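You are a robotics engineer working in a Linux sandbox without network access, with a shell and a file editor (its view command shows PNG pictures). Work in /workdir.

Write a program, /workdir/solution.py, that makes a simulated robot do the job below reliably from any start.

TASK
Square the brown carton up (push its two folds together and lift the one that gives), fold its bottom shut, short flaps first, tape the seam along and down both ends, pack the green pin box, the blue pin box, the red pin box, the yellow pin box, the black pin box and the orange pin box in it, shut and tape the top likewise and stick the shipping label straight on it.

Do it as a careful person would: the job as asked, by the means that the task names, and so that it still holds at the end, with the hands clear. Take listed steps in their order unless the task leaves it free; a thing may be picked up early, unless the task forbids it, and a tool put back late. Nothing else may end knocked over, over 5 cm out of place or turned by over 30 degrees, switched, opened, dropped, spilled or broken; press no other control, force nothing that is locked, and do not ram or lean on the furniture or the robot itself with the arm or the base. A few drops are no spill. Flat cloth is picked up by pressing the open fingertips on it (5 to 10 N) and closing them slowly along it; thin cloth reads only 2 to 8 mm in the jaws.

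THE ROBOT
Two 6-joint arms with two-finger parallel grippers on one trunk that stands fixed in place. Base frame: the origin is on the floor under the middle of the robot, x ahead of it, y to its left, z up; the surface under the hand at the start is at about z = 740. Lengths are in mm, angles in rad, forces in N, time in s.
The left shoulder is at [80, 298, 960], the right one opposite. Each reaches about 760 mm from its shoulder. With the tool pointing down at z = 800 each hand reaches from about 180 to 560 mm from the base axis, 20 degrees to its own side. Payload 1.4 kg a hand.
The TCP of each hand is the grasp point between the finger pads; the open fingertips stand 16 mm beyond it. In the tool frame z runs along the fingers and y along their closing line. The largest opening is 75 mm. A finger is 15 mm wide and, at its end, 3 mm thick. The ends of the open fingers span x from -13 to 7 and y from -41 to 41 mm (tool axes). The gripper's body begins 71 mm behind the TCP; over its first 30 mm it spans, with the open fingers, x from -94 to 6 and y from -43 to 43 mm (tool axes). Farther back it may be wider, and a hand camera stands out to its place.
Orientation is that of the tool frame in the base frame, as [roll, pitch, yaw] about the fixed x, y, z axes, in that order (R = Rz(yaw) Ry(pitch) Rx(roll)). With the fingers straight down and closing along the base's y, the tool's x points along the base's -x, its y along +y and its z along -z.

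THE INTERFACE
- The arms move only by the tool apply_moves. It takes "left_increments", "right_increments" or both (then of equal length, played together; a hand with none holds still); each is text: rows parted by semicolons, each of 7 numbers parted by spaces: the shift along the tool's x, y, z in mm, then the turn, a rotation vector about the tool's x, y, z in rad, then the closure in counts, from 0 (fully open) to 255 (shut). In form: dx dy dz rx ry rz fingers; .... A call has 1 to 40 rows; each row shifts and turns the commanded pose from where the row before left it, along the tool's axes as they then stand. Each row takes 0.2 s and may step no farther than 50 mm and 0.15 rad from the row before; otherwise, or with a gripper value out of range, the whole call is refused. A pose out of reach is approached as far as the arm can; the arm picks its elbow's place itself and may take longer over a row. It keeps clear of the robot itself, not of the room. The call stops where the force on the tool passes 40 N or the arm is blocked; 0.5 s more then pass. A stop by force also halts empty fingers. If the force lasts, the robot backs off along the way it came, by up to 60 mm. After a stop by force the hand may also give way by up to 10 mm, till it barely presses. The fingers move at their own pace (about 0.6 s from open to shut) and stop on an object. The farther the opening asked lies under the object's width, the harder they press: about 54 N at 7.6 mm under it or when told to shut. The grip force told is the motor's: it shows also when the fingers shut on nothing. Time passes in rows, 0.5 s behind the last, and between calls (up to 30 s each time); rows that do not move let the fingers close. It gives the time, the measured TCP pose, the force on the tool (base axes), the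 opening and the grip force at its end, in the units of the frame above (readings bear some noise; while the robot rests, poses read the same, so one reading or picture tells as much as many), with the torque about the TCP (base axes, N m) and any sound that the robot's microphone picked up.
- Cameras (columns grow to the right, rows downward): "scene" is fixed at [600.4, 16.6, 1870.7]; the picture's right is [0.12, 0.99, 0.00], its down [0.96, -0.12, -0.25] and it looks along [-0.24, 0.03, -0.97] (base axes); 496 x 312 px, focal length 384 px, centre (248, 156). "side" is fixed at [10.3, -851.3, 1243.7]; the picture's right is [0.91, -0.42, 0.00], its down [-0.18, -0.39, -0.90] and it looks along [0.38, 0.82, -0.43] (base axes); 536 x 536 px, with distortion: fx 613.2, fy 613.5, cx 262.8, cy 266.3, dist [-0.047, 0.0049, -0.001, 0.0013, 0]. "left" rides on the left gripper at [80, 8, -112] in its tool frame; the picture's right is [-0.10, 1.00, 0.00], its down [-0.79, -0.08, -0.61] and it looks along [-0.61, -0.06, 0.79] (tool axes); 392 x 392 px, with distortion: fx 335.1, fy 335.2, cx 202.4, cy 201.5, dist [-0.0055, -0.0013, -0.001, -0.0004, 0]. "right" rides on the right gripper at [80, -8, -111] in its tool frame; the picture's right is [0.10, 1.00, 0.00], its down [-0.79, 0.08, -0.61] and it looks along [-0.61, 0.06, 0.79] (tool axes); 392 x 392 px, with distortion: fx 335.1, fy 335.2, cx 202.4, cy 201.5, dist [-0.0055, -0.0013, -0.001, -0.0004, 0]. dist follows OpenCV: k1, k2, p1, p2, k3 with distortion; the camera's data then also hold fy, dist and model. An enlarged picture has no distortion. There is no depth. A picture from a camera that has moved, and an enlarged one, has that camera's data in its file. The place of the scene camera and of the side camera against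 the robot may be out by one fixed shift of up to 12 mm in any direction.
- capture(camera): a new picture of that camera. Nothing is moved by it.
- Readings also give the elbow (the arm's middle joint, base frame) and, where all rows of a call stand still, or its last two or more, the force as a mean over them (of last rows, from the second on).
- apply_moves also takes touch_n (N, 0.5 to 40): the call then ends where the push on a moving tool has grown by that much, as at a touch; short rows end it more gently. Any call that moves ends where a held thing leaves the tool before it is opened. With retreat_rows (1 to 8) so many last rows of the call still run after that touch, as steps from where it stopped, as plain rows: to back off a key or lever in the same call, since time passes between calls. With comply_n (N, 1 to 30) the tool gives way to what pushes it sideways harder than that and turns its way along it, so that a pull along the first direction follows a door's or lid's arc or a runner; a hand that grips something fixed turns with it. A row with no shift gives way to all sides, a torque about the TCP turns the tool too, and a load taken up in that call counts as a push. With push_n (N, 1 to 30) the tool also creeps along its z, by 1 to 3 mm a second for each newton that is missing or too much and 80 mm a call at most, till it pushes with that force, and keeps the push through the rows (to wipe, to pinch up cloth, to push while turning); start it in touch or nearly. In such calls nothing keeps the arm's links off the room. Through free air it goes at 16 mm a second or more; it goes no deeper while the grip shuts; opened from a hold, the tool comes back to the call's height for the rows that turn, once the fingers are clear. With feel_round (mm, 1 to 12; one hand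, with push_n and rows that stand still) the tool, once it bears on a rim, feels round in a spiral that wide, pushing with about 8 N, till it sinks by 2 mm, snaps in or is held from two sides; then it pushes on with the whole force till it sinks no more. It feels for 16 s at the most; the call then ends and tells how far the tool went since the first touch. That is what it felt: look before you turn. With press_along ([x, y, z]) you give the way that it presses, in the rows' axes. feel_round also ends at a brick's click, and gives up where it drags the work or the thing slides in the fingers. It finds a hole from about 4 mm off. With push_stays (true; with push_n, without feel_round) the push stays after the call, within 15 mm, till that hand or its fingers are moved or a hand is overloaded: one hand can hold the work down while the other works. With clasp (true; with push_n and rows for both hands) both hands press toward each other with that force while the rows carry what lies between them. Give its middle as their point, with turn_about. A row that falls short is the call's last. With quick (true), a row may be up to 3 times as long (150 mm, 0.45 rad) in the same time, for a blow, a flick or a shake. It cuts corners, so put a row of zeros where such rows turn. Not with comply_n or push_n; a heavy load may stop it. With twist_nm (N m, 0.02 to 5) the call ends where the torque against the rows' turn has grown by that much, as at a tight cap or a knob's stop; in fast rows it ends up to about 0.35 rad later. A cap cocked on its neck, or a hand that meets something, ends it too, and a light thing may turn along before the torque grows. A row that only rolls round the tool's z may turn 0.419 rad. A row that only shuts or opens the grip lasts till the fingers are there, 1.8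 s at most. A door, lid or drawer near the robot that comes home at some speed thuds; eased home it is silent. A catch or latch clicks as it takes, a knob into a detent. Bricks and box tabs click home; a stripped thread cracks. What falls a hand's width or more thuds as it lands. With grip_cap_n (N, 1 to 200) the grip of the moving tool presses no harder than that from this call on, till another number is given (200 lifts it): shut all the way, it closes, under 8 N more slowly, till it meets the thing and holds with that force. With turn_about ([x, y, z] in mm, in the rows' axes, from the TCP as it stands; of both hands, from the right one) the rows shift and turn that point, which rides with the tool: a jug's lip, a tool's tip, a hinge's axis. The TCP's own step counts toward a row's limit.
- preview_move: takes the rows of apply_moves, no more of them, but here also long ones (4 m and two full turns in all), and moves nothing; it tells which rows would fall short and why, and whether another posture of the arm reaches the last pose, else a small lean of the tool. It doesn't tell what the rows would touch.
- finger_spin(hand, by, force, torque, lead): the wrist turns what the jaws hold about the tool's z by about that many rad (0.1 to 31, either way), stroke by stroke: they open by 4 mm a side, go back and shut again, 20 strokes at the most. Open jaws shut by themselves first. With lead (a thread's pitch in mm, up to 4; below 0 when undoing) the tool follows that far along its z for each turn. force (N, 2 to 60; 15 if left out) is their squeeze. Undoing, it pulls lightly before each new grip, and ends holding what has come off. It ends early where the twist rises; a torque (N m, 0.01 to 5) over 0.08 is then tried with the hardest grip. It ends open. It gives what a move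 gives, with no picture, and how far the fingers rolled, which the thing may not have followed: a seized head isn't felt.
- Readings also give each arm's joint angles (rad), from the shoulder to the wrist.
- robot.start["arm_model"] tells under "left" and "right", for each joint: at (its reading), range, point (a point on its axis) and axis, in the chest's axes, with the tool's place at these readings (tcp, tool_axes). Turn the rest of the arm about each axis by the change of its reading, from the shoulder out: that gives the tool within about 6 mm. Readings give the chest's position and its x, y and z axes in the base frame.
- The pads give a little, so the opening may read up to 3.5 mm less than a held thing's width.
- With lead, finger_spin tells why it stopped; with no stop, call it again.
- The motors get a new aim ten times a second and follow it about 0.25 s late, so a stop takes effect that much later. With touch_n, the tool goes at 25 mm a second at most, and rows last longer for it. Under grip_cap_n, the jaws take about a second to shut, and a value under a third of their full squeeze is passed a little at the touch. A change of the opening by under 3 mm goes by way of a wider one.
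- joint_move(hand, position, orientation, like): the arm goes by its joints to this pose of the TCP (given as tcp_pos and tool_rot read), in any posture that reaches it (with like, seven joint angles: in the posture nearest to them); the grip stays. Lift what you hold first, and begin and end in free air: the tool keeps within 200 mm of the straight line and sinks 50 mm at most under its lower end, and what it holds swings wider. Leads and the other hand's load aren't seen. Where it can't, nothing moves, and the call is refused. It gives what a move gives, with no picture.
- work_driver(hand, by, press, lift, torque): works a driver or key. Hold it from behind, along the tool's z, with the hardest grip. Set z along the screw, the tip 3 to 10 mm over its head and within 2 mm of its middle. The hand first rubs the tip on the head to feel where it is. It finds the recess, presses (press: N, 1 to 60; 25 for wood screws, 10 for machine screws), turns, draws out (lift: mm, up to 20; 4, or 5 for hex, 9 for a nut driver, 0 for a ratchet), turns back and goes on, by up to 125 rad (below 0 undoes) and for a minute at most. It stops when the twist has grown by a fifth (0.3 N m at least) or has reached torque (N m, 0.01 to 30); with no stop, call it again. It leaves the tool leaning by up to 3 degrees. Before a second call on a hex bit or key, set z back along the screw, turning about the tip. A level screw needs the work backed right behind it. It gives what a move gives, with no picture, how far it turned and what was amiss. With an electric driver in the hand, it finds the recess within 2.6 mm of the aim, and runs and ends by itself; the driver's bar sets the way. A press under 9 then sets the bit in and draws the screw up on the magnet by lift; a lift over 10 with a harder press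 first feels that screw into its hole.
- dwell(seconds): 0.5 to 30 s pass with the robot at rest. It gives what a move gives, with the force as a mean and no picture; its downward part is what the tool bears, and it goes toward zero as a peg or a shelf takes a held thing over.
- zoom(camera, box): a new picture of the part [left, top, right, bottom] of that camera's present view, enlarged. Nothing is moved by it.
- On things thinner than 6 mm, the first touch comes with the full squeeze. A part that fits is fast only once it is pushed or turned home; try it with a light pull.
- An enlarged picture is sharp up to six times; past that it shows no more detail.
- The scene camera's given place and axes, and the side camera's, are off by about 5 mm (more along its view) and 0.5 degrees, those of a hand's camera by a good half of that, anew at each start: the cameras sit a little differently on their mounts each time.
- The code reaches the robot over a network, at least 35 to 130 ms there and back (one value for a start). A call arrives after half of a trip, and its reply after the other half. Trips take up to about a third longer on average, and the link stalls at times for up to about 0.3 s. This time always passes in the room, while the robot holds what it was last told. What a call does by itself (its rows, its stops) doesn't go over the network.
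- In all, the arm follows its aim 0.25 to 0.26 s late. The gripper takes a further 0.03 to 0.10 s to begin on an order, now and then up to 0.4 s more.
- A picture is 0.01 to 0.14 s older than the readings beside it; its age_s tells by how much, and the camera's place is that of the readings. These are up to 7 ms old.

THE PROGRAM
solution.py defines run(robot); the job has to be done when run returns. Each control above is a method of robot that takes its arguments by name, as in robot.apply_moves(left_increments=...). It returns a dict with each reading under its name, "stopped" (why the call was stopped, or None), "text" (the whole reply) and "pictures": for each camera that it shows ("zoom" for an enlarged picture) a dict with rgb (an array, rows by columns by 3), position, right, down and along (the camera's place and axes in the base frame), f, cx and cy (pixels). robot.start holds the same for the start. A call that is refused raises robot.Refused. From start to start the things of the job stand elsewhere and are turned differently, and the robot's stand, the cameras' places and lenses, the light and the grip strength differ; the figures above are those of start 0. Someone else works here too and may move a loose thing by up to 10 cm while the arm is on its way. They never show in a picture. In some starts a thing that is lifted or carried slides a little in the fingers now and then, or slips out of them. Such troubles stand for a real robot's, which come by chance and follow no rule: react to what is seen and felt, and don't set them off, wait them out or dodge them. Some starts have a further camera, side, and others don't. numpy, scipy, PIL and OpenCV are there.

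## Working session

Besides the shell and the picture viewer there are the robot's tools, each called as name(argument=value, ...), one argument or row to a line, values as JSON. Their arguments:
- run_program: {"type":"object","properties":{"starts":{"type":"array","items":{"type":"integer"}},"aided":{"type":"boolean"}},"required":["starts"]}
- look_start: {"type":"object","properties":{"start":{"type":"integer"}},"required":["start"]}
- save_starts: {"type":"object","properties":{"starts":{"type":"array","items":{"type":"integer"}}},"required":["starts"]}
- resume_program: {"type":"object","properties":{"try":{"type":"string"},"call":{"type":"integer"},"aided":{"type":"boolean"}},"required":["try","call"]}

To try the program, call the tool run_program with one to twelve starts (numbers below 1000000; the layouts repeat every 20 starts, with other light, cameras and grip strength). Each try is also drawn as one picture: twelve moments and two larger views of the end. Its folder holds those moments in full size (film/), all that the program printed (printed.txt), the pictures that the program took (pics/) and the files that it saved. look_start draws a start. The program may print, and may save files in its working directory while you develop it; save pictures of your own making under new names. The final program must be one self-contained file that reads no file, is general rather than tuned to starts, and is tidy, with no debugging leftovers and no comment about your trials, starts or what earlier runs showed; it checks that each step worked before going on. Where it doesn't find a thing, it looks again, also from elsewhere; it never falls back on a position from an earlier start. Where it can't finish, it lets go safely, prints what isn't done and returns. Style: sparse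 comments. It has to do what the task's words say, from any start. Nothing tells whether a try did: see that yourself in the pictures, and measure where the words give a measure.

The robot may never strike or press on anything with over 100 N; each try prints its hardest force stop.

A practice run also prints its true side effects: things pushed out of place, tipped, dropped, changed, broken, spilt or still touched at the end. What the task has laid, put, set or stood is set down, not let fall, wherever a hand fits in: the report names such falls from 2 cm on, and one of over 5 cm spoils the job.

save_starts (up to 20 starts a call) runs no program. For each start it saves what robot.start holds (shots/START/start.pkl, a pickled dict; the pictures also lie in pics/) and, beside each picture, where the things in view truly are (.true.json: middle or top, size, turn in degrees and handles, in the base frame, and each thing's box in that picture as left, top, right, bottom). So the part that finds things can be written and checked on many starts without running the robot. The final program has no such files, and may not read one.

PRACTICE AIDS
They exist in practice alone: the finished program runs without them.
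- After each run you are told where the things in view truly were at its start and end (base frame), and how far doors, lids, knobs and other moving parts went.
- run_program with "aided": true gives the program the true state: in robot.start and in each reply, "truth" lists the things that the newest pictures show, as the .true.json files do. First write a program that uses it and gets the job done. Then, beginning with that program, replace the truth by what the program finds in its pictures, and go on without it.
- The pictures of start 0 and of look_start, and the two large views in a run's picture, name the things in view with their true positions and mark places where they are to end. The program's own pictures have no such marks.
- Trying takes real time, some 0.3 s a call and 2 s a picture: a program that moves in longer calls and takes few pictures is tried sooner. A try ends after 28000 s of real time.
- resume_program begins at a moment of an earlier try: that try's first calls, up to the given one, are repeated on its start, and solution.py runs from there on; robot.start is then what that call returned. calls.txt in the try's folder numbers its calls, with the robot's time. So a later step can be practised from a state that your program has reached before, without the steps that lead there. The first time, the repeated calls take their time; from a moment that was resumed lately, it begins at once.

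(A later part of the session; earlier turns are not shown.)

```bash
cd /workdir && cat src/a_kin.py src/b_motion.py
```

```text
"""Squares a flat carton, closes and tapes it round six pin boxes and labels it."""
import itertools
import math

import cv2
import numpy as np
from scipy.optimize import least_squares
from scipy.spatial.transform import Rotation

TABLE = 740.0
X, Y, Z = np.eye(3)
DOWN = np.diag([-1.0, 1.0, -1.0])
Q_LOW = np.array([-2.583, -1.535, 0.035, -1.535, 0.035, -2.059])
Q_HIGH = np.array([3.019, 2.059, 3.054, 1.535, 3.106, 2.059])
WRIST_TO_TCP = np.array([44.0, 0.0, 166.3])
STIFFNESS = np.array([80.0, 80.0, 80.0, 10.2, 10.2, 10.2]) * 1000
rad, deg = np.radians, np.degrees


def vec(*a):
    return np.array(a, float)


def unit(v):
    return np.asarray(v, float) / np.linalg.norm(v)


def rot(v):
    return cv2.Rodrigues(np.asarray(v, float))[0]


def rotvec(R):
    v = vec(R[2, 1] - R[1, 2], R[0, 2] - R[2, 0], R[1, 0] - R[0, 1]) / 2
    s, c = math.sqrt(v @ v), (R[0, 0] + R[1, 1] + R[2, 2] - 1) / 2
    return v * math.atan2(s, c) / max(s, 1e-12) if c > -0.9 else Rotation.from_matrix(R).as_rotvec()


def rx(a):
    c, s = math.cos(a), math.sin(a)
    return np.array([[1, 0, 0], [0, c, -s], [0, s, c]])


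def ry(a):
    c, s = math.cos(a), math.sin(a)
    return np.array([[c, 0, s], [0, 1, 0], [-s, 0, c]])


def rz(a):
    c, s = math.cos(a), math.sin(a)
    return np.array([[c, -s, 0], [s, c, 0], [0, 0, 1]])


def wrap(a, period=2 * math.pi):
    return (a + period / 2) % period - period / 2


def pose(R=None, p=(0, 0, 0)):
    T = np.eye(4)
    if R is not None:
        T[:3, :3] = R
    T[:3, 3] = p
    return T


def inv(T):
    return pose(T[:3, :3].T, -T[:3, :3].T @ T[:3, 3])


def at(T, points):
    return np.asarray(points, float) @ T[:3, :3].T + T[:3, 3]


def shifted(T, d):
    return pose(T[:3, :3], T[:3, 3] + d)


def blend(A, B, s):
    turn = rotvec(A[:3, :3].T @ B[:3, :3])
    return pose(A[:3, :3] @ rot(turn * s), A[:3, 3] + s * (B[:3, 3] - A[:3, 3]))


def gap_between(A, B):
    return np.linalg.norm(B[:3, 3] - A[:3, 3]), np.linalg.norm(rotvec(A[:3, :3].T @ B[:3, :3]))


def axes(z, x):
    """Rotation with the given z axis and its x axis as near to x as can be."""
    z = unit(z)
    x = unit(np.asarray(x, float) - z * np.dot(x, z))
    return np.array([x, z[[1, 2, 0]] * x[[2, 0, 1]] - z[[2, 0, 1]] * x[[1, 2, 0]], z]).T


def yaw_of(T):
    return math.atan2(T[1, 0], T[0, 0])


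def chain(side, q):
    """Tool pose, and a point on and the direction of each joint axis. side: +1 right, -1 left."""
    base = vec(60, -300 * side, 960)
    A = rz(side * q[0])
    shoulder = base + 20 * A[:, 0]
    elbow = shoulder + A @ ry(q[1]) @ vec(0, 0, 264)
    pitch = elbow + A @ ry(q[1] + q[2] - math.pi / 2) @ vec(245, 0, 60)
    B = A @ ry(q[1] + q[2] + q[3] - math.pi)
    wrist = pitch - 74 * B[:, 2]
    R = B @ rx(-side * (q[4] - math.pi / 2)) @ rz(-side * q[5]) @ DOWN
    points = np.array([base, shoulder, elbow, pitch, wrist, wrist])
    ways = np.array([side * Z, A[:, 1], A[:, 1], A[:, 1], -side * B[:, 0], side * R[:, 2]])
    return pose(R, wrist + R @ WRIST_TO_TCP), points, ways


def fk(side, q):
    return chain(side, q)[0]


def ik(side, T):
    """Joint angles (elbow up) and their least margin to a limit in rad; below 0 out of reach."""
    R = T[:3, :3]
    w = T[:3, 3] - R @ WRIST_TO_TCP - vec(60, -300 * side, 960)
    az = math.atan2(w[1], w[0])
    M = rz(-az) @ R @ DOWN
    phi = math.atan2(M[0, 2], M[2, 2])
    lean = -math.asin(max(-1.0, min(1.0, M[1, 2])))
    roll = math.atan2(M[1, 0], M[1, 1])
    r = math.hypot(w[0], w[1]) - 20 + 74 * math.sin(phi)
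    h = w[2] + 74 * math.cos(phi)
    upper, fore = 264.0, math.hypot(245, 60)
    c = (r * r + h * h - upper ** 2 - fore ** 2) / (2 * upper * fore)
    bend = math.acos(max(-1.0, min(1.0, c)))
    q2 = math.atan2(r, h) - math.atan2(fore * math.sin(bend), upper + fore * math.cos(bend))
    q3 = bend + math.atan2(60, 245)
    q = vec(side * az, q2, q3, wrap(phi + math.pi - q2 - q3), math.pi / 2 - side * lean, -side * roll)
    margin = min((q - Q_LOW).min(), (Q_HIGH - q).min(), bend - 0.25 if c < 1 else -0.25 - (c - 1))
    return q, margin


def tip(point, z, x, back=16.0):
    """Tool pose with the fingertips at a point."""
    R = axes(z, x)
    return pose(R, np.asarray(point, float) - back * R[:, 2])


HAND = np.array([[-68, 0, -90, 44], [-20, 0, -90, 44], [-44, 0, -135, 40], [-32, 0, -52, 26], [-12, 0, -20, 14],
                 [40, 0, -110, 10], [80, 0, -112, 18]], float)

LINKS = np.vstack([np.linspace(*np.eye(5)[[a, a + 1]], n) for a, n in ((0, 7), (2, 5), (3, 3))])


def body(side, q, opening=0.0, load=None):
    """The arm as balls (x, y, z, radius), the hand and its load last."""
    T, points, _ = chain(side, q)
    knee = points[2] + rz(side * q[0]) @ ry(q[1] + q[2] - math.pi / 2) @ vec(60, 0, 60)
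    links = LINKS @ np.c_[[points[1], points[2], knee, points[3], points[4]], [40, 40, 36, 38, 40]]
    fingers = [[x, s * (opening / 2 + y), z, r] for s in (-1, 1) for x, y, z, r in ((-2, 2, 10, 6), (-10, 4, -25, 12))]
    hand = np.vstack([HAND, fingers] + ([] if load is None else [load]))
    return np.vstack([links, placed(T, hand)])


def between(balls, others):
    return (np.linalg.norm(balls[:, None, :3] - others[:, :3], axis=2) - balls[:, 3:] - others[:, 3]).min()


def outside(balls, blocks):
    """Least distance of the balls from any of the blocks, each a pose and half sizes."""
    poses, halves = map(np.array, zip(*blocks))
    d = abs((balls[:, :3] - poses[:, None, :3, 3]) @ poses[:, :3, :3]) - halves[:, None]
    return (np.sqrt((np.maximum(d, 0) ** 2).sum(2)) + np.minimum(d.max(2), 0) - balls[:, 3]).min()


def block(frame, x0, x1, y0, y1, z0, z1):
    return frame @ pose(None, vec(x0 + x1, y0 + y1, z0 + z1) / 2), vec(x1 - x0, y1 - y0, z1 - z0) / 2


def placed(T, balls):
    return np.c_[at(T, balls[:, :3]), balls[:, 3]]


def level(x, y, z, yaw=0.0):
    return pose(rz(yaw), [x, y, z])


PLAY = rad([0.17, 0.06, 0.03, 0.03, 0.06, 0.08])
FLEX = vec(0.04, 0.04, 0.05, 0.055, 0.055, 0.03)
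PLATFORM = (pose(None, [0, 0, 850]), vec(135, 410, 42))
MAST = (pose(None, [-22, 0, 1200]), vec(32, 32, 330))
TIP = vec(0, 0, 16)
PARK = vec(-0.9, -0.45, 1.85, 1.1, 1.57, 0)


class Failed(Exception):
    pass


class Arm:
    """One arm. Poses handed in and out are true ones; the motors' frame differs by the joint offsets."""

    def __init__(self, name, start):
        self.name, self.side = name, 1 if name == "right" else -1
        self.offset, self.bias, self.way = np.zeros((3, 6))
        self.shift = np.zeros(3)
        self.fingers, self.loads, self.held = 0, {}, None
        self.q = None
        self.take(start)
        self.cmd, self.last, self.lost, self.home = self.read.copy(), None, False, self.q
        self.nominal_mount = self.mount = inv(self.read) @ camera_pose(start["pictures"][name])

    def take(self, reply):
        n = self.name
        self.read = pose(Rotation.from_euler("xyz", reply[n + "_tool_rot"]).as_matrix(), reply[n + "_tcp_pos"])
        q = np.array(reply[n + "_joint angles"])[[0, 1, 3, 4, 5, 6]]
        if self.q is not None:
            self.way = np.clip(self.way + (q - self.q) / 0.003, -1, 1)
        self.q = q
        self.force = np.array(reply.get(n + "_mean force", reply[n + "_force"]), float)
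        self.gap, self.squeeze = reply[n + "_finger_gap"], reply[n + "_gripper_force"]

    def fk(self, q):
        return shifted(fk(self.side, q), self.shift)

    def ik(self, T):
        return ik(self.side, shifted(T, -self.shift))[0]

    @property
    def strain(self):
        return ik(self.side, self.cmd)[0] - self.q

    @property
    def links(self):
        """Joint angles beyond the gears' play and give, without the offsets."""
        return self.q - PLAY * self.way - FLEX * self.strain

    @property
    def now(self):
        return self.fk(self.links + self.offset)

    @property
    def aim(self):
        return self.last if self.last is not None else self.now

    def give(self, q):
        """How far the joints yield to the loads: each a force that the hand exerts, and its point in the tool."""
        if not self.loads:
            return np.zeros(6)
        T, points, ways = chain(self.side, q)
        torque = sum((np.cross(at(T, p) - points, f) * ways).sum(1) for f, p in self.loads.values())
        return torque / STIFFNESS * (1 + FLEX)

    def motor(self, T):
        q = self.ik(T)
        q = q - self.offset + self.bias + self.give(q)
        return fk(self.side, np.clip(q, Q_LOW + 0.004, Q_HIGH - 0.004))

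    def margin(self, T):
        q, m = ik(self.side, shifted(T, -self.shift))
        q = q - self.offset
        return min(m + 0.03, (q - Q_LOW).min(), (Q_HIGH - q).min())

    def push(self, force=None, point=TIP):
        """Sets the force that the next moves are to exert."""
        self.loads.pop("push", None)
        if force is not None:
            self.loads["push"] = np.asarray(force, float), point

    def where(self, frame, point=TIP):
        return at(inv(frame) @ self.now, point)

    def balls(self, q=None):
        q = self.q + self.offset if q is None else q
        return body(self.side, q, 75 * (1 - self.fingers / 255), self.held) + np.r_[self.shift, 0]


def camera_pose(picture):
    R = np.array([picture["right"], picture["down"], picture["along"]], float).T
    return pose(Rotation.from_matrix(R).as_matrix(), picture["position"])


def counts(opening):
    return int(round(min(255, max(0, 255 * (1 - opening / 75)))))


class Motion:
    def __init__(self, robot):
        self.robot = robot
        self.L, self.R = Arm("left", robot.start), Arm("right", robot.start)
        self.reply, self.heard = robot.start, ""
        self.blocks = {"table": [block(pose(), 0, 1000, -1000, 1000, TABLE - 100, TABLE)],
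                       "leaflet": [block(pose(ry(0.42), [560, 0, 850]), -25, 25, -330, 330, -200, 200)]}

    def took(self, reply):
        self.reply = reply
        self.L.take(reply)
        self.R.take(reply)
        self.heard += "".join(line for line in reply["text"].splitlines() if line.startswith("heard"))

    def other(self, arm):
        return self.L if arm is self.R else self.R

    def play(self, plans, **options):
        """Sends motor poses, a row each. Returns why it stopped, or None."""
        total = len(next(iter(plans.values())))
        for first in range(0, total, 40):
            text = {}
            for arm, poses in plans.items():
                rows, last = [], arm.cmd
                for T in poses[first:first + 40]:
                    D = inv(last) @ T
                    rows.append(" ".join(f"{v:.5f}" for v in [*D[:3, 3], *rotvec(D[:3, :3])]) + f" {arm.fingers}")
                    last = T
                text[arm.name + "_increments"] = ";".join(rows)
            self.took(self.robot.apply_moves(**text, **options))
            stopped = self.reply["stopped"]
            for arm, poses in plans.items():
                part = poses[first:first + 40]
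                short = arm.name + " hand out of reach" in self.reply["text"]
                if stopped:
                    arm.cmd = arm.read if "measured one" in stopped else nearest_on([arm.cmd] + part, arm.read)
                else:
                    arm.cmd = part[-1]
                arm.lost |= bool(stopped) or short
            if stopped:
                return stopped
        return None

    def move(self, paths, step=30.0, turn=0.1, rest=0, **options):
        """Straight lines through true poses; the arms pass their waypoints together."""
        paths = {arm: [p] if isinstance(p, np.ndarray) else list(p) for arm, p in paths.items()}
        count = max(len(p) for p in paths.values())
        paths = {arm: [arm.aim] + p + p[-1:] * (count - len(p)) for arm, p in paths.items()}
        plans = {arm: [] for arm in paths}
        for k in range(count):
            gaps = np.array([gap_between(p[k], p[k + 1]) for p in paths.values()])
            n = max(1, math.ceil(max(gaps[:, 0].max() / step, gaps[:, 1].max() / turn) - 1e-6))
            for arm, p in paths.items():
                plans[arm] += [arm.motor(blend(p[k], p[k + 1], (i + 1) / n)) for i in range(n)]
        for arm, p in paths.items():
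            plans[arm] = eased(arm, arm.motor(p[0]), plans[arm])
        stopped = self.play(refined({arm: p + p[-1:] * rest for arm, p in plans.items()}), **options)
        for arm, p in paths.items():
            arm.last = None if stopped else p[-1]
        return stopped

    def hold(self, *arms, rows=2, **options):
        return self.play({arm: [arm.cmd] * rows for arm in arms}, **options)

    def grip(self, arms, opening, **options):
        arms = [arms] if isinstance(arms, Arm) else arms
        for arm in arms:
            arm.fingers = counts(opening)
        return self.hold(*arms, rows=1, **options)

    def settle(self, *arms, tolerance=1.8, tries=3):
        """Trims the joint commands until the readings match the aims; for free air."""
        for _ in range(tries):
            off = {arm: arm.aim for arm in arms
                   if max(np.divide(gap_between(arm.now, arm.aim), (1, 0.01))) > tolerance}
            if not off:
                return
            for arm, T in off.items():
                arm.bias = np.clip(arm.bias + 0.9 * (arm.ik(T) - arm.links - arm.offset), -0.2, 0.2)
            self.move(off)

    def room(self, arm, q, ignore=(), other=None):
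        """Least distance of the arm, at these joint angles, from all that it could meet."""
        balls = arm.balls(q)
        gaps = [outside(balls[4:], self.things(ignore) + [PLATFORM, MAST]),
                between(balls[15:], np.vstack([balls[:5], [60, -300 * arm.side, 920, 50]]))]
        if "arm" not in ignore:
            gaps.append(between(balls, self.other(arm).balls() if other is None else other) - 30)
        return min(gaps)

    def things(self, ignore=()):
        return [b for name, parts in self.blocks.items() if name not in ignore for b in parts]

    def ease(self, arm, poses, ignore=("arm",), floor=-math.inf):
        """1 where all poses are well within reach and clear, below 0 where one isn't; gives up under floor."""
        ease = min(1.0, min(arm.margin(T) for T in poses) / 0.3)
        for T in poses:
            if ease <= floor:
                break
            ease = min(ease, self.room(arm, arm.ik(T), ignore) / 20)
        return ease

    def route(self, arm, goal, ignore=()):
        """Joint waypoints to the goal that keep clear of everything."""
        first = arm.ik(arm.aim)
        ends = [min(18, self.room(arm, q, ignore) - 3) for q in (first, goal)]

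        def shortfall(qs):
            worst = 0
            for a, b in zip(qs, qs[1:]):
                for q in np.linspace(a, b, 2 + int(abs(b - a).max() / 0.09))[1:]:
                    need = min(18, *(e + 40 * abs(q - end).max() for e, end in zip(ends, (first, goal))))
                    worst = max(worst, need - self.room(arm, q, ignore))
                    if worst > least:
                        return worst
            return worst

        def raised(q, by):
            return np.clip(q + by * vec(0, -0.9, 0.25, 0.4, 0, 0), Q_LOW + 0.05, Q_HIGH - 0.05)

        rng = np.random.default_rng(0)
        middle = (first + goal) / 2
        options = [[], [raised(middle, 0.3)], [raised(first, 0.3), raised(goal, 0.3)], [raised(middle, 0.6)],
                   [raised(first, 0.6), raised(goal, 0.6)], [raised(first, 0.3), PARK, raised(goal, 0.3)]]
        options += [[np.clip(raised(middle, 0.4) + rng.normal(0, 0.2 + k / 150, 6), Q_LOW + 0.1, Q_HIGH - 0.1)]
                    for k in range(60)]
        best, least = None, math.inf
        for via in options:
            if all(abs(ik(arm.side, fk(arm.side, q))[0] - q).max() < 1e-3 for q in via):
                lack = shortfall([first] + via + [goal])
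                if lack < least:
                    best, least = via, lack
                if lack <= 0:
                    break
        return [first] + best + [goal]

    def travel(self, goals, rate=0.12, ignore=()):
        """Goes by the joints, through free air, to poses or joint angles."""
        goals = {arm: T if T.ndim == 2 else arm.fk(T) for arm, T in goals.items()}
        plans = {}
        for arm, T in goals.items():
            self.resume(arm)
            qs = self.route(arm, arm.ik(T), ignore + (("arm",) if len(goals) > 1 else ()))
            path = [q for a, b in zip(qs, qs[1:]) for q in np.linspace(a, b, 2 + int(abs(b - a).max() / rate))[1:]]
            if arm.held is None:
                arm.bias = np.zeros(6)
            plans[arm] = eased(arm, arm.motor(arm.aim), [arm.motor(arm.fk(q)) for q in path])
        count = max(len(p) for p in plans.values())
        stopped = self.play(refined({arm: p + p[-1:] * (count - len(p)) for arm, p in plans.items()}))
        for arm, T in goals.items():
            arm.last = None if stopped else T
        return stopped

    def resume(self, arm):
        """After a stop the commanded pose is known only roughly; this sets it anew."""
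        if arm.lost:
            T = arm.motor(arm.now)
            try:
                self.took(self.robot.joint_move(hand=arm.name, position=list(T[:3, 3]),
                                                orientation=list(Rotation.from_matrix(T[:3, :3]).as_euler("xyz"))))
                arm.cmd, arm.last, arm.lost = T, None, False
            except self.robot.Refused:
                pass

    def park(self, *arms):
        self.travel({arm: PARK for arm in arms})

    def holds(self, arm, width, tolerance=4.0):
        return abs(arm.gap - width) < tolerance


def best_of(options, worth):
    """The best option and its worth; worth gets the best so far, to give up early."""
    best, most = None, -math.inf
    for option in options:
        value = worth(option, most)
        if value > most:
            best, most = option, value
    return best, most


def eased(arm, first, poses, rows=5):
    """Spreads a change of trim or load over the first rows."""
    jump = ik(arm.side, arm.cmd)[0] - ik(arm.side, first)[0]
    rows = min(rows, len(poses))
    return [fk(arm.side, ik(arm.side, T)[0] + jump * (1 - (i + 1) / rows)) if i + 1 < rows else T
            for i, T in enumerate(poses)]


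def refined(plans):
    """Splits rows that are too long for the robot."""
    out = {arm: [] for arm in plans}
    last = {arm: arm.cmd for arm in plans}
    for k in range(len(next(iter(plans.values())))):
        gaps = np.array([gap_between(last[arm], p[k]) for arm, p in plans.items()])
        n = max(1, math.ceil(max(gaps[:, 0].max() / 48, gaps[:, 1].max() / 0.145)))
        for arm, p in plans.items():
            out[arm] += [blend(last[arm], p[k], (i + 1) / n) for i in range(n)]
            last[arm] = p[k]
    return out


def nearest_on(poses, T):
    """The pose on a polyline of poses that is nearest to T."""
    best, least = poses[0], math.inf
    for A, B in zip(poses, poses[1:]):
        d = np.r_[B[:3, 3] - A[:3, 3], 100 * rotvec(B[:3, :3] @ A[:3, :3].T)]
        e = np.r_[T[:3, 3] - A[:3, 3], 100 * rotvec(T[:3, :3] @ A[:3, :3].T)]
        s = min(1.0, max(0.0, d @ e / (d @ d + 1e-9)))
        miss = np.linalg.norm(e - s * d)
        if miss < least:
            best, least = blend(A, B, s), miss
    return best
```

```bash
cd /workdir && cat src/c_vision.py src/d_find.py
```

```text
TOUR = {"left": [[-0.46, 0.59, 1.19, 1.4, 0.49, 0.05], [-0.37, 0.18, 2.52, 0.48, 0.41, 0.6],
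                 [0.75, -0.79, 2.22, 0.61, 1.66, 0.89], [1.2, -0.42, 2.06, 1.15, 2.12, 1.67],
                 [0.25, 0.63, 1.06, 1.31, 1.27, 0.38], [0.67, 0.41, 1.62, 1.4, 2.29, -0.65],
                 [1.19, -0.04, 2.48, 0.11, 2.64, -1.78], [0.53, 0.11, 2.42, -0.48, 2.16, -0.69]],
        "right": [[0.95, -0.19, 1.44, 1.2, 2.13, -1.61], [0.16, 0.14, 2.35, -0.5, 0.94, 0.25],
                  [0.38, 0.36, 0.99, 1.37, 1.44, 0.37], [-0.22, 0.65, 1.25, 1.33, 0.84, -0.18],
                  [0.74, -0.1, 2.52, -0.11, 1.69, 0.72], [1.1, -0.35, 2.2, 1.07, 2.2, 1.79],
                  [0.01, -0.42, 2.37, 0.17, 0.85, 1.86], [-0.03, 0.55, 1.32, 1.25, 0.51, 1.41]]}


class View:
    """A picture without distortion and the place of its camera."""

    def __init__(self, picture, T, arm=None):
        self.rgb, self.T = np.ascontiguousarray(picture["rgb"]), T
        self.f, self.centre = picture["f"], vec(picture["cx"], picture["cy"]) - 0.5
        self.side, self.links = (arm.side, arm.links) if arm else (0, None)
        self.free, self.blurred = np.ones(self.rgb.shape[:2], np.uint8), {}

    def pixels(self, points):
        c = at(inv(self.T), points)
        return self.f * c[..., :2] / np.maximum(c[..., 2:], 1) + self.centre

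    def rays(self, pixels):
        d = (np.asarray(pixels, float) - self.centre) / self.f
        return np.concatenate([d, np.ones_like(d[..., :1])], -1) @ self.T[:3, :3].T

    def on_level(self, pixels, z):
        d = self.rays(pixels)
        return self.T[:3, 3] + d * (z - self.T[2, 3]) / np.minimum(d[..., 2:], -1e-3)

    def plan(self, frame, half, step=1.0):
        """The picture laid on a frame's x-y plane (rows run along x), and where it shows anything."""
        n = np.round(np.divide(half, step)).astype(int)
        B = (inv(self.T) @ frame)[:3]
        B = np.column_stack([B[:, 1] * step, B[:, 0] * step, B[:, 3] - step * (B[:, :2] @ n)])
        H = np.array([[self.f, 0, self.centre[0]], [0, self.f, self.centre[1]], [0, 0, 1]]) @ B
        size, flags = (2 * int(n[1]) + 1, 2 * int(n[0]) + 1), cv2.WARP_INVERSE_MAP
        coarser = min(8, round(step * self.f / max(50, (inv(self.T) @ frame)[2, 3])))
        if coarser not in self.blurred:
            self.blurred[coarser] = cv2.GaussianBlur(self.rgb.astype(np.float32), (0, 0), 0.3 * coarser + 0.1)
        rgb = self.blurred[coarser]
        ahead = B[2, 0] * np.arange(size[0]) + B[2, 1] * np.arange(size[1])[:, None] + B[2, 2] > 30
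        return (cv2.warpPerspective(rgb, H, size, flags=flags | cv2.INTER_LINEAR, borderMode=cv2.BORDER_REPLICATE),
                cv2.warpPerspective(self.free, H, size, flags=flags | cv2.INTER_NEAREST) * ahead)

    def hide(self, balls):
        for c, r in zip(at(inv(self.T), balls[:, :3]), balls[:, 3]):
            if c[2] > r + 10:
                u = np.clip(self.f * c[:2] / c[2] + self.centre, -1e4, 1e4)
                cv2.circle(self.free, (int(u[0]), int(u[1])), int(1.15 * self.f * r / c[2]) + 2, 0, -1)


def features(view):
    sift = cv2.SIFT_create(700, contrastThreshold=0.02, enable_precise_upscale=True)
    keys, marks = sift.detectAndCompute(cv2.cvtColor(view.rgb, cv2.COLOR_RGB2GRAY), view.free)
    if len(keys) < 2:
        return np.zeros((0, 2)), np.zeros((0, 128))
    return (np.array([k.pt for k in keys]) - view.centre) / view.f, np.sqrt(marks / marks.sum(1, keepdims=True))


def crossing(origins, rays, index):
    """For each index, the point nearest to its rays."""
    rays = rays / np.linalg.norm(rays, axis=1, keepdims=True)
    across = np.eye(3) - rays[:, :, None] * rays[:, None, :]
    A, b = summed(index, across), summed(index, across @ origins[..., None])
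    return np.linalg.solve(A + 1e-7 * np.eye(3), b)[..., 0]


def summed(index, values):
    return np.add.reduceat(values, np.flatnonzero(np.r_[1, np.diff(index)]))


def matches(views, marks):
    """Pairs of (view, feature) that look alike."""
    pairs = []
    for i, k in itertools.combinations(range(len(views)), 2):
        if (views[i].side or views[k].side) and len(marks[i]) and len(marks[k]):
            far = 2 - 2 * marks[i] @ marks[k].T
            best, two = far.argmin(1), np.partition(far, 1, axis=1)[:, :2]
            good = np.flatnonzero((two[:, 0] < 0.55 * two[:, 1]) & (far.argmin(0)[best] == np.arange(len(best))))
            pairs += [((i, a), (k, best[a])) for a in good]
    return pairs


def joined(pairs):
    parent, tracks = {}, {}

    def root(a):
        while parent.setdefault(a, a) != a:
            a = parent[a]
        return a

    for a, b in pairs:
        parent[root(a)] = root(b)
    for a in parent:
        tracks.setdefault(root(a), []).append(a)
    return [t for t in tracks.values() if len({i for i, _ in t}) == len(t)]


class Bundle:
    """Fits each arm's joint offsets, camera mount and base shift, and the scene camera's place, to the views."""
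    SPREAD = np.r_[np.tile(np.repeat([0.01, 0.05, 0.004, 2, 4], 3), 2), [0.01] * 3, [8] * 3]

    def __init__(self, views, arms):
        self.views, self.arms = views, {arm.side: arm for arm in arms}
        self.spots, marks = zip(*map(features, views))
        self.x = np.zeros(36)
        pairs = matches(views, marks)
        pairs = [p for p, ok in zip(pairs, self.adjust(pairs, [40])[1] < 45) if ok]
        self.adjust(pairs[::1 + len(pairs) // 2500], [25, 25, 12, 12, 6, 6, 3, 3, 1.5, 1.5], True)
        tracks = joined([p for p, ok in zip(pairs, self.adjust(pairs, [1])[1] < 2.0) if ok])
        points, miss = self.adjust(tracks, [1.5, 1, 0.7, 0.5, 0.5, 0.5], True, 0.001)
        self.points = points[(miss < 1) & (np.array([len(t) for t in tracks]) > 2)]
        self.ties = sum(m < 1 and any(not views[i].side for i, _ in t) for t, m in zip(tracks, miss))

    def shift(self, side):
        """The readings are nearly true at the pose in which the arm started."""
        x, home = self.x[15 * (side > 0):], self.arms[side].home
        T, points, ways = chain(side, home + x[:6])
        return x[12:15] + fk(side, home)[:3, 3] - T[:3, 3], -np.cross(ways, T[:3, 3] - points)

    def camera(self, view, slack=0.0):
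        """Its pose, and the twist of that pose for each unknown."""
        x, twists = self.x, np.zeros((36, 6))
        if view.side:
            first = 15 * (view.side > 0)
            T, points, ways = chain(view.side, view.links + x[first:first + 6] + slack)
            shift, change = self.shift(view.side)
            twists[first:first + 6] = np.c_[ways, np.cross(points + shift, ways) + change]
            twists[first + 12:first + 15, 3:] = np.eye(3)
            own = np.c_[ways, np.cross(points + shift, ways)]
            T, first = shifted(T, shift) @ self.arms[view.side].nominal_mount, first + 6
        else:
            T, first, own = view.T, 30, np.zeros((6, 6))
        T = T @ pose(rot(x[first:first + 3]), x[first + 3:first + 6])
        ways = T[:3, :3].T
        twists[first:first + 6] = np.block([[ways, np.cross(T[:3, 3], ways)], [0 * ways, ways]])
        return T, twists, own

    def adjust(self, tracks, scales, fit=False, slack=0.0):
        """Robust Gauss-Newton steps; slack lets each view's joints stray a little."""
        seen = np.array([i for t in tracks for i, _ in t])
        index = np.array([k for k, t in enumerate(tracks) for _ in t])
        spots = np.array([self.spots[i][a] for t in tracks for i, a in t])
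        focal = np.array([v.f for v in self.views])[seen, None]
        stray = np.zeros((len(self.views), 6))
        points = None
        for scale in scales:
            poses, twists, joints = map(np.array, zip(*[self.camera(v, s * slack) for v, s in zip(self.views, stray)]))
            moves = twists * self.SPREAD[:, None]
            if slack:
                own = np.eye(len(stray))[:, :, None, None] * joints * slack
                moves = np.concatenate([moves, own.reshape(len(stray), -1, 6)], 1)
            R, origins = poses[seen, :3, :3], poses[seen, :3, 3]
            if points is None or not slack:
                points = crossing(origins, (R @ np.c_[spots, np.ones(len(spots))][..., None])[..., 0], index)
            c = ((points[index] - origins)[:, None] @ R)[:, 0]
            depth = np.maximum(c[:, 2:], 1)
            r = (c[:, :2] / depth - spots) * focal
            inside = (abs(points - [450, 0, 880]) < [420, 900, 230]).all(1)[index] & (c[:, 2] > 80)
            miss = np.where(inside, np.linalg.norm(r, axis=1), 1e3)
            if not fit:
                break
            w = (inside / np.sqrt(scale ** 2 + miss ** 2))[:, None]
            Jp = np.concatenate([np.broadcast_to(np.eye(2), (len(c), 2, 2)), -(c[:, :2] / depth)[..., None]], 2)
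            Jp = (w * focal / depth)[..., None] * Jp @ R.transpose(0, 2, 1)
            J = -np.concatenate([np.cross(points[index][:, None], Jp), Jp], 2) @ moves.transpose(0, 2, 1)[seen]
            r = (w * r)[..., None]
            Hp = np.linalg.inv(summed(index, Jp.transpose(0, 2, 1) @ Jp) + 1e-6 * np.eye(3))
            gp, W = summed(index, Jp.transpose(0, 2, 1) @ r), summed(index, J.transpose(0, 2, 1) @ Jp)
            J, WH = J.reshape(-1, J.shape[2]), W @ Hp
            prior = np.r_[self.x / self.SPREAD, stray.ravel()][:J.shape[1]]
            H = J.T @ J + np.eye(len(prior)) - np.tensordot(WH, W, ([0, 2], [0, 2]))
            step = -np.linalg.solve(H, J.T @ r.ravel() + prior - (WH @ gp).sum(0)[:, 0])
            points = points - (Hp @ (gp + (step @ W)[..., None]))[..., 0]
            self.x += step[:36] * self.SPREAD
            if slack:
                stray += step[36:].reshape(-1, 6)
        return points, np.maximum.reduceat(miss, np.flatnonzero(np.r_[1, np.diff(index)]))


def oblong(x0, x1, y0, y1, z=0.0):
    return [(x0, x1, y0, y0, z), (x0, x1, y1, y1, z), (x0, x0, y0, y1, z), (x1, x1, y0, y1, z)]


def ring(x, y, r, z):
    h = 0.25 * r
    return [e for s in (-r, r) for e in ((x - h, x + h, y + s, y + s, z), (x + s, x + s, y - h, y + h, z))]


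WOOD = vec(0.64, 0.53, 0.40)
COLOURS = {"green": (0.33, 0.52, 0.36), "blue": (0.28, 0.42, 0.65), "red": (0.68, 0.32, 0.3),
           "yellow": (0.84, 0.68, 0.26), "black": (0.25, 0.24, 0.25), "orange": (0.84, 0.46, 0.27)}
# Patterns: (x0, x1, y0, y1, brightness), or a disc where y1 is None. Edges: (x0, x1, y0, y1, z), along x or y.
BOX_PATTERN = [(-39, 39, -18, 18, 0.0), (-33, 33, -12.5, 12.5, 1.0)]
BOX_EDGES = oblong(-33, 33, -12.7, 12.7)
LABEL_PATTERN = [(-56, 56, -25, 79, 0.0), (-38, 38, -57, 57, 1.0), (-26, 26, -44, -24, 0.6)]
LABEL_EDGES = oblong(-38, 38, -57, 57)
GUN_PATTERN = [(-315, -45, 0, 115, 0.0), (-295, -165, 22, 45, 1.0), (-106.5, 58.5, 54, None, 0.3),
               (-106.5, 58.5, 37, None, 1.0)]
GUN_EDGES = [(-290, -170, b, b, 11) for b in (22.8, 43.8)] + ring(-106.5, 58.5, 37, 25) * 3 + ring(0, 0, 12, 25) * 3
FLAT_EDGES = ([(u, u, -270, -52, 12) for u in (-128, -48, 48, 128)] + [(u, u, -48, 110, 10) for u in (-124, -44, 44, 124)]
              + [(-48, 48, 111, 111, 8), (-48, 48, -272, -272, 10)]
              + [(a, b, v, v, z) for a, b in ((-124, -50), (50, 124))
                 for v, z in ((-51, 12), (-49, 12), (-51, 12), (-49, 12), (108, 8), (-269, 10))])
LEAFLET_LEAN = rad(19)


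def white_of(view):
    """The colour of white in a picture, from the wood of the table."""
    rgb, seen = view.plan(level(400, 0, TABLE), (200, 650), 8)
    pixels = rgb[seen > 0]
    warmth = np.log((pixels[:, 0] + 5) / (pixels[:, 2] + 5))
    return np.median(pixels[abs(warmth - np.percentile(warmth, 70)) < 0.1], 0) / WOOD.astype(np.float32)


def paleness(rgb):
    return rgb.min(2)


def redness(rgb):
    return np.clip((rgb[..., 0] - rgb[..., 1]) / (rgb[..., 0] + rgb[..., 1] + 0.2), 0.08, 0.4) * 2


def search(view, frame, half, feature, pattern, turns, step=2.0, count=1):
    """Places in a frame's plane where the picture is most like a pattern: (likeness, pose), best first."""
    rgb, seen = view.plan(frame, half, step)
    if seen.mean() < 0.05:
        return []
    picture = feature(rgb / white_of(view))
    picture[seen == 0] = np.median(picture[seen > 0])
    x0, x1, y0, y1, _ = pattern[0]
    middle = vec(x0 + x1, y0 + y1, 0) / 2
    n = int(math.hypot(x1 - x0, y1 - y0) / 2 / step) + 1
    grid = np.mgrid[-n:n + 0.6:0.5, -n:n + 0.6:0.5].transpose(1, 2, 0) * step - step / 4
    best, way = np.zeros((2, *picture.shape), np.float32)
    for turn in turns:
        x, y = np.moveaxis(grid @ rz(turn)[:2, :2] + middle[:2], 2, 0)
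        drawn = np.zeros((*x.shape, 2), np.float32)
        for a, b, c, d, value in pattern:
            drawn[np.hypot(x - a, y - b) < c if d is None else (x > a) & (x < b) & (y > c) & (y < d)] = value, 1
        shape, mask = cv2.split(cv2.resize(drawn, (2 * n + 1,) * 2, interpolation=cv2.INTER_AREA))
        shape, mask = shape - mask * shape.sum() / mask.sum(), mask / mask.sum()
        shape /= np.sqrt((shape ** 2).sum() * (mask > 0).sum())
        spread = cv2.filter2D(picture ** 2, -1, mask) - cv2.filter2D(picture, -1, mask) ** 2
        likeness = cv2.filter2D(picture, -1, shape) / np.sqrt(np.maximum(spread, 0) + 0.003)
        way[likeness > best] = turn
        best = np.maximum(best, likeness)
    found = []
    for _ in range(count):
        i, k = np.unravel_index(best.argmax(), best.shape)
        place = (vec(i, k) - np.array(best.shape) // 2) * step
        found.append((float(best[i, k]), frame @ level(*place, 0, float(way[i, k])) @ pose(None, -middle)))
        cv2.circle(best, (int(k), int(i)), int(36 / step), 0, -1)
    return found


def edge_sums(view, frame, half, step):
    """Running sums of edge strength along x and along y."""
    rgb, seen = view.plan(frame, half, step)
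    rgb = np.log(np.maximum(rgb, 0) + 15)
    seen = cv2.erode(seen, np.ones((5, 5), np.uint8))
    sums = []
    for axis in (0, 1):
        smooth = cv2.blur(rgb, (1, 9) if axis == 0 else (9, 1))
        slope = cv2.Sobel(smooth, -1, 1 - axis, axis, scale=0.125)
        strength = np.sqrt(cv2.transform(slope * slope, np.ones((1, 3)) / 3))
        sums.append(np.cumsum(np.where(seen > 0, strength / (strength + 0.04) - 0.2, 0), axis, np.float32))
    return sums


def fit_edges(views, edges, frame, reach, turns, step):
    """Shifts and turns a frame in its plane until the edges lie on those in the pictures: (score, pose)."""
    edges = np.array(edges, float)
    r = int(reach / step)
    middle = vec(edges[:, :2].min() + edges[:, :2].max(), edges[:, 2:4].min() + edges[:, 2:4].max(), 0) / 2
    cells = np.round((edges[:, :4] - middle[[0, 0, 1, 1]]) / step).astype(int)
    n = np.array([abs(cells[:, :2]).max(), abs(cells[:, 2:]).max()]) + r + 1
    cells += np.repeat(n - r, 2)
    scores = np.zeros((len(turns), 2 * r + 1, 2 * r + 1))
    for score, turn in zip(scores, turns):
        for view, z in itertools.product(views, set(edges[:, 4])):
            sums = edge_sums(view, frame @ level(*middle[:2], z, turn), n * step, step)
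            for i0, i1, k0, k1 in cells[edges[:, 4] == z]:
                total = sums[int(i0 == i1)]
                score += total[i1:, k1:][:2 * r + 1, :2 * r + 1] - total[i0:, k0:][:2 * r + 1, :2 * r + 1]
    scores /= len(views) * (np.diff(cells[:, :2]) + np.diff(cells[:, 2:])).sum()
    peak = np.array(np.unravel_index(scores.argmax(), scores.shape))
    place = peak.astype(float)
    for axis, e in enumerate(np.eye(3, dtype=int)):
        if 0 < peak[axis] < scores.shape[axis] - 1:
            a, b, c = (scores[peak[0] + s].max() if axis == 0 else scores[tuple(peak + s * e)] for s in (-1, 0, 1))
            place[axis] += (a - c) / (2 * (a - 2 * b + c) - 1e-9)
    turn = np.interp(place[0], range(len(turns)), turns)
    return scores.max(), frame @ level(*middle[:2], 0, turn) @ pose(None, np.r_[(place[1:] - r) * step, 0] - middle)


def spread_of(limit, step):
    return rad(np.arange(-limit, limit + step / 2, step))


def colour_of(view, box):
    """How far the band on a pin box's lid is from the likeliest colour, and that colour's name."""
    rgb, seen = view.plan(box, (36, 21), 1.0)
    white = np.percentile(rgb[6:-6, 4:25], 85, axis=(0, 1))
    band, ends = rgb[:, 30:].reshape(-1, 3) / white, rgb[[0, 1, -2, -1], 5:25].reshape(-1, 3) / white
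    colour, rim = (np.log(np.median(a[a.min(1) <= np.percentile(a.min(1), 60)], 0) + 0.1) for a in (band, ends))
    far = {name: np.linalg.norm((colour - np.log(np.add(c, 0.1))) @ (np.eye(3) - 0.25)) for name, c in COLOURS.items()}
    name = min(far, key=far.get)
    lettering = np.diff(paleness(rgb[8:-8, 32:38] / white), axis=0).std()
    return far[name] + 0.5 * np.linalg.norm((colour - rim) @ (np.eye(3) - 0.25)) + 1 - seen.mean() - min(0.3, 4 * lettering), name


def find_boxes(view, middle, half):
    """Pin boxes in a picture, by colour: (doubt, pose of the lid's middle)."""
    found = {}
    for likeness, label in search(view, level(*middle[:2], TABLE + 30), half, paleness, BOX_PATTERN,
                                  rad(np.arange(0, 180, 10)), step=2.5, count=9):
        if likeness > 0.5:
            score, label = fit_edges([view], BOX_EDGES, label, 3, spread_of(6, 2), 0.8)
            ways = [label @ level(0, 6.5, 0), label @ level(0, -6.5, 0, math.pi)]
            (doubt, name), box = min(((colour_of(view, box), box) for box in ways), key=lambda a: a[0][0])
            if score > 0.4 and doubt < min(0.25, found.get(name, [1])[0]):
                found[name] = doubt, box
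    return found


def find_gun(view, middle, half):
    for likeness, gun in search(view, level(*middle[:2], TABLE + 50), half, redness, GUN_PATTERN,
                                rad(np.arange(-120, 60, 4)), step=4):
        if likeness > 0.6:
            return fit_edges([view], GUN_EDGES, shifted(gun, -21 * Z), 10, spread_of(4, 1), 1.0)[1]
    return None


def find_label(view, middle, half):
    for likeness, label in search(view, level(*middle[:2], TABLE + 75), half, paleness, LABEL_PATTERN,
                                  rad(np.arange(-140, -40, 5)), step=3):
        if likeness > 0.6:
            return fit_edges([view], LABEL_EDGES, label, 6, spread_of(5, 1), 0.7)[1]
    return None


def find_flat(views, guess, reach):
    """The flat carton: the frame lies under the middle of the long wall that rests on the table."""
    edges = [(*e[:4], 11) for e in FLAT_EDGES]
    flat = fit_edges(views, edges, guess, reach, spread_of(18, 1.2), 2.5)[1]
    return fit_edges(views, FLAT_EDGES, flat, 7, spread_of(1.5, 0.5), 1.0)


def find_leaflet(points, views):
    """The middle of the leaflet's foot; x points away from the robot."""
    points = points[(points[:, 2] > TABLE + 45) & (points[:, 0] > 420) & (abs(points[:, 1]) < 350)]
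    foot = points[:, 0] - (points[:, 2] - TABLE) * math.tan(LEAFLET_LEAN)
    points, foot = (a[abs(foot - np.median(foot)) < 18] for a in (points, foot))
    middle = (points[:, 1].min() + points[:, 1].max()) / 2
    slope, x = np.polyfit(points[:, 1] - middle, foot, 1)
    frame = level(x, middle, TABLE, -math.atan(slope))
    face = frame @ pose(ry(LEAFLET_LEAN - math.pi / 2))
    face = fit_edges(views, [(20, 290, y, y, 0) for y in (-210, 210)], face, 90, [0.0], 3.0)[1]
    return frame @ pose(None, (inv(frame) @ face)[1, 3] * Y)
```

```bash
cd /workdir && cat src/e_sight.py src/f_gun.py
```

```text
GUN_BALLS = np.array([[-285, 33, 0, 18], [-255, 33, 0, 18], [-225, 33, 0, 18], [-195, 33, 0, 18], [-106, 58, 0, 56],
                      [-60, 20, 0, 30], [-150, 45, 0, 30], [-25, 10, 0, 26], [0, 0, 0, 22]], float)


GUN_PLAN = np.array([[a, 33, -5, 12] for a in range(-285, -150, 20)] + [[-106, 58, -15, 55], [-150, 45, -15, 15], [-60, 15, -15, 20],
                     [-25, 15, -15, 20], [0, 0, -15, 13]], float)


def gun_blocks(gun):
    return [block(gun, -297, -160, 21, 45, -29, 16), block(gun, -165, -50, 4, 114, -29, 29),
            block(gun, -60, 13, -13, 40, -29, 29)]


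def flat_blocks(flat):
    return [block(flat, -128, 128, -272, 112, 0, 12)]


class Sight(Motion):
    def __init__(self, robot):
        super().__init__(robot)
        picture = robot.start["pictures"]["scene"]
        self.scene = View(picture, camera_pose(picture))
        self.leaflet = self.gun = self.label = self.carton = None
        self.boxes, self.packed = {}, []

    def hand_view(self, arm, box=(0, 0, 392, 392)):
        picture = self.robot.zoom(camera=arm.name, box=[int(v) for v in box])["pictures"]["zoom"]
        view = View(picture, arm.now @ arm.mount, arm)
        half = arm.gap / 2
        for s in (-1, 1):
            finger = [[9, s * (half - 1), 19], [9, s * (half + 5), 19], [9, s * (half + 14), -20],
                      [9, s * (half + 50), -75], [9, s * (half - 2), -75], [-16, s * (half - 2), 19],
                      [-55, s * (half - 2), -55], [-16, s * (half + 5), 19]]
            outline = cv2.convexHull(view.pixels(at(arm.now, finger)).astype(np.int32))
            cv2.fillConvexPoly(view.free, outline, 0)
        view.free[max(0, int(view.centre[1] + 0.42 * view.f)):] = 0
        view.hide(self.other(arm).balls()[4:])
        return view

    def scene_view(self, middle, reach):
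        """Enlarges the scene camera's picture round a point."""
        corners = self.scene.pixels([middle + reach * rz(a)[:, 0] for a in rad(np.arange(0, 360, 45))])
        size = self.scene.rgb.shape[1::-1]
        low, high = np.clip(corners.min(0), 0, np.subtract(size, 40)), np.clip(corners.max(0) + 1, 40, size)
        picture = self.robot.zoom(camera="scene", box=[int(v) for v in (*low, *high)])["pictures"]["zoom"]
        view = View(picture, self.scene.T)
        for arm in (self.L, self.R):
            view.hide(arm.balls())
        return view

    def view_from(self, arm, target, distance, near=None):
        """Takes a picture of a place from as steeply above it as the arm can, without straying far from near."""
        near = arm.ik(arm.aim if near is None else near)
        bearing = math.atan2(target[1] + 300 * arm.side, target[0] - 60)

        def posed(option):
            tilt, swing, roll = rad(option)
            frame = pose(rz(bearing + swing) @ ry(-tilt) @ rz(roll) @ axes(-Z, Y), target)
            return frame @ pose(None, -distance * Z) @ pose(rx(-0.22)) @ inv(arm.mount)

        def worth(option, floor):
            T = posed(option)
            cost = option[0] / 60 + 0.15 * abs(arm.ik(T) - near).max()
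            return min(0.7, self.ease(arm, [T], (), (floor + cost) / 3)) * 3 - cost

        option, _ = best_of(itertools.product((10, 25, 40, 55), (0, -35, 35), (0, -45, 45, -90, 90)), worth)
        arm.fingers = 0
        self.travel({arm: posed(option)})
        return self.hand_view(arm)

    def calibrate(self):
        """Looks over the table with all three cameras, and fits the robot's model to the pictures."""
        L, R = self.L, self.R
        self.park(L, R)
        views = [self.scene_view(vec(*middle), reach) for middle, reach in
                 (((430, 310, 760), 290), ((590, 0, 860), 270), ((370, -60, 750), 300), ((400, -430, 780), 270))]
        for left, right in zip(TOUR["left"], TOUR["right"]):
            self.travel({L: np.array(left), R: np.array(right)})
            views += [self.hand_view(L), self.hand_view(R)]
        bundle = Bundle(views, (L, R))
        if len(bundle.points) < 30:
            raise Failed("the cameras' pictures could not be matched")
        for arm, x in ((L, bundle.x), (R, bundle.x[15:])):
            arm.offset, arm.shift, arm.last = x[:6], bundle.shift(arm.side)[0], None
            arm.mount = arm.nominal_mount @ pose(rot(x[6:9]), x[9:12])
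        for view in views + [self.scene]:
            view.T = bundle.camera(view)[0]
        self.survey(views, bundle.points)

    def survey(self, views, points):
        left, right = ([v for v in views if v.side == side] for side in (-1, 1))
        self.leaflet = find_leaflet(points, views[1:2])
        self.blocks["leaflet"] = [block(self.leaflet @ pose(ry(LEAFLET_LEAN)), -2, 70, -214, 214, 0, 310),
                                  block(self.leaflet, 0, 136, -214, 214, 0, 60)]
        self.blocks["wall"] = [block(self.leaflet, 130, 300, -1000, 1000, -100, 1000)]
        for view in views[:1] + left:
            if len(self.boxes) < len(COLOURS):
                for name, (_, box) in find_boxes(view, self.on_table(-130, 350), (260, 260)).items():
                    self.set_box(name, self.boxes.get(name, box))
        gun = first(find_gun(v, self.on_table(-130, -350), (230, 200)) for v in views[3:4] + right)
        label = first(find_label(v, self.on_table(-150, -520), (230, 180)) for v in views[3:4] + right)
        if gun is None or label is None:
            raise Failed("the tape gun or the label was not found")
        self.set_gun(gun)
        self.set_label(label)
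        self.carton = find_flat(views[2:3], level(*self.on_table(-190, 40), TABLE), 130)[1]
        self.blocks["carton"] = flat_blocks(self.carton)

    def on_table(self, x, y):
        """A place on the table, from the foot of the leaflet."""
        return at(self.leaflet, [x, y, 0])[:2]

    def set_box(self, name, box):
        self.boxes[name], self.blocks[name] = box, [block(box, -37.5, 37.5, -22, 22, -30, 0)]

    def set_gun(self, gun):
        self.gun, self.blocks["gun"] = gun, gun_blocks(gun)

    def set_label(self, label):
        self.label = label
        self.blocks["feeder"] = [block(label, -60, 60, -34, 86, -75, 0)]
        self.blocks["label"] = [block(label, -38, 38, -57, 57, -3, 1)]


def first(results):
    return next((r for r in results if r is not None), None)


GUN_WEIGHT, GUN_MIDDLE, HANDLE_WIDTH = 4.8, vec(-125, 45, 0), 21.5
WORK_YAW = rad(52)


def gun_grasp(tilt, way):
    """The tool in the gun's frame; way is +1 with the camera toward the nose, -1 toward the handle's end."""
    return pose(axes(ry(-rad(tilt)) @ -Z, way * X), [-190, 33.3, -2])


TAPING_GRASP = gun_grasp(20, 1)
PLAIN_GRASPS = [gun_grasp(tilt, -1) for tilt in (25, 15, 35)]


def outline(frame, x0, x1, y0, y1, z=15.0):
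    """Points along the sides of an oblong, as balls."""
    corners = [(x0, y0), (x1, y0), (x1, y1), (x0, y1), (x0, y0)]
    points = np.vstack([np.linspace(a, b, 12) for a, b in zip(corners, corners[1:])])
    return placed(frame, np.c_[points, np.tile([z, 0], (len(points), 1))])


class Layout(Sight):
    """Chooses where on the table each step is done."""

    def inside_table(self, points):
        x, y, _ = at(inv(self.leaflet), points).T
        return min(x.min() + 335, y.min() + 575, 510 - y.max())

    def from_boxes(self, balls):
        return outside(balls, [b for name in COLOURS for b in self.blocks.get(name, [])] + [MAST])

    def squaring_spot(self, slack=0.0):
        """Where the flat carton should lie, with room for the hands at its folds."""
        here = self.carton

        def worth(F, _):
            fold = np.vstack([outline(F, -128, 128, 60, 112), outline(F, -20, 60, 112, 135)])
            lacks = [self.from_boxes(outline(F, -128, 128, -272, 112)) - 25, self.from_boxes(fold) - 42,
                     outside(outline(F, -128, 128, -272, 112, 5), self.blocks["leaflet"]) - 8,
                     F[0, 3] - 305, (440 - F[0, 3]) / 2, self.inside_table(at(F, [[-40, -110, 0], [-40, 110, 0]]))]
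            far, turn = gap_between(F, here)
            return np.minimum(lacks, 0).sum() - 0.05 * far - 10 * turn - slack * (F is not here)

        return best_of([here] + [level(here[0, 3] + x, here[1, 3] + y, TABLE, yaw_of(here) * k) for k in (1, 0.5, 0)
                                 for x in range(-40, 81, 10) for y in range(-90, 21, 10)], worth)[0]

    def plan_work_spot(self):
        """Where the carton is shut, taped and packed: on the table, within the left arm's reach, off the gun's place."""
        foot = self.leaflet[0, 3]

        def worth(C, _):
            rim, reach = outline(C, -83, 83, -113, 113), math.hypot(C[0, 3] - 60, C[1, 3] - 300)
            return (min(0, self.from_boxes(rim) - 60) / 4 + min(0, outside(rim, gun_blocks(self.gun_home)) - 5) / 2
                    + min(0, 484 - reach) + 0.2 * reach - 0.1 * abs(C[0, 3] - 365))

        self.work_spot = best_of([level(foot - back, y, TABLE, WORK_YAW) for back in range(160, 231, 10)
                                  for y in range(-150, 1, 5)], worth)[0]

    def parking_spot(self, flat):
        """A place for the gun, out of the way and turned so that the hand can take it either way round."""
        things = self.things(("table", "gun")) + flat_blocks(flat)
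        fold = [block(flat, -40, 70, -300, -270, 0, 200)]
        carton = [block(self.work_spot, -83, 83, -113, 113, 0, 200)]

        def worth(G, floor):
            balls = placed(G, GUN_PLAN)
            values = [(outside(balls, things) - 4) / 25, outside(balls, fold) / 25, outside(balls, carton) / 130,
                      (self.inside_table(at(G, [GUN_MIDDLE])) - 10) / 60]
            bonus = 0.1 * np.minimum(values, 1.5).sum()
            for grasps in ([TAPING_GRASP], PLAIN_GRASPS):
                if min(1, *values) + bonus > floor:
                    values.append(1.3 * self.grasp_for([G], grasps, floor / 1.3 - bonus)[1])
            return min(1, *values) + bonus

        options = [level(*self.on_table(x, y), TABLE + 29, rad(yaw)) @ pose(None, -GUN_MIDDLE)
                   for x in range(-320, 70, 20) for y in range(-560, -230, 20) for yaw in range(-135, 136, 10)]
        return best_of([G for G in options if self.R.margin(G @ TAPING_GRASP) > 0.05], worth)[0]

    def grasp_for(self, places, grasps, floor=-math.inf):
        return best_of(grasps, lambda H, best: self.ease(self.R, [shifted(G @ H, h * Z) for G in places for h in (0, 80)],
                                                         ("arm", "gun", "table"), max(best, floor)))


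class Gun(Layout):
    def look_for_gun(self):
        middle = at(self.gun, [-140, 45, 0])
        self.park(self.R)
        gun = find_gun(self.scene_view(middle, 250), middle, (200, 200))
        for distance in (330, 420):
            if gun is None:
                gun = find_gun(self.view_from(self.R, middle, distance), middle, (200, 200))
        if gun is None:
            raise Failed("the tape gun was not found")
        self.set_gun(gun)

    def take_gun(self, grasps, bound_for=()):
        R = self.R
        for _ in range(4):
            self.look_for_gun()
            H, ease = self.grasp_for([self.gun, *bound_for], grasps)
            T = self.gun @ H
            R.fingers = counts(50)
            self.travel({R: shifted(T, 80 * Z)})
            self.move({R: shifted(T, 45 * Z)})
            self.settle(R)
            if not self.move({R: T}, step=15):
                self.settle(R, tries=2)
                self.grip(R, 0, grip_cap_n=200)
                if self.holds(R, HANDLE_WIDTH):
                    self.grasp, R.held = H, placed(inv(H), GUN_BALLS)
                    R.loads["weight"] = GUN_WEIGHT * Z, at(inv(H), GUN_MIDDLE)
                    del self.blocks["gun"]
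                    self.move({R: shifted(T, 80 * Z)}, step=15)
                    return
            self.grip(R, 50)
            self.move({R: shifted(T, 80 * Z)})
        raise Failed("the tape gun could not be taken up")

    def lay_gun(self, G):
        R, T = self.R, G @ self.grasp
        self.travel({R: shifted(T, 80 * Z)})
        self.move({R: shifted(T, 25 * Z)})
        self.settle(R)
        self.move({R: T}, step=8)
        R.loads, R.held = {}, None
        self.move({R: T}, rest=2)
        self.grip(R, 50)
        self.move({R: shifted(T, 80 * Z)})
        self.set_gun(G)

    def park_gun(self):
        self.gun_home = self.gun
        self.plan_work_spot()
        self.gun_spot = self.parking_spot(self.squaring_spot(6))
        self.take_gun(PLAIN_GRASPS, [self.gun_spot])
        self.lay_gun(self.gun_spot)
```

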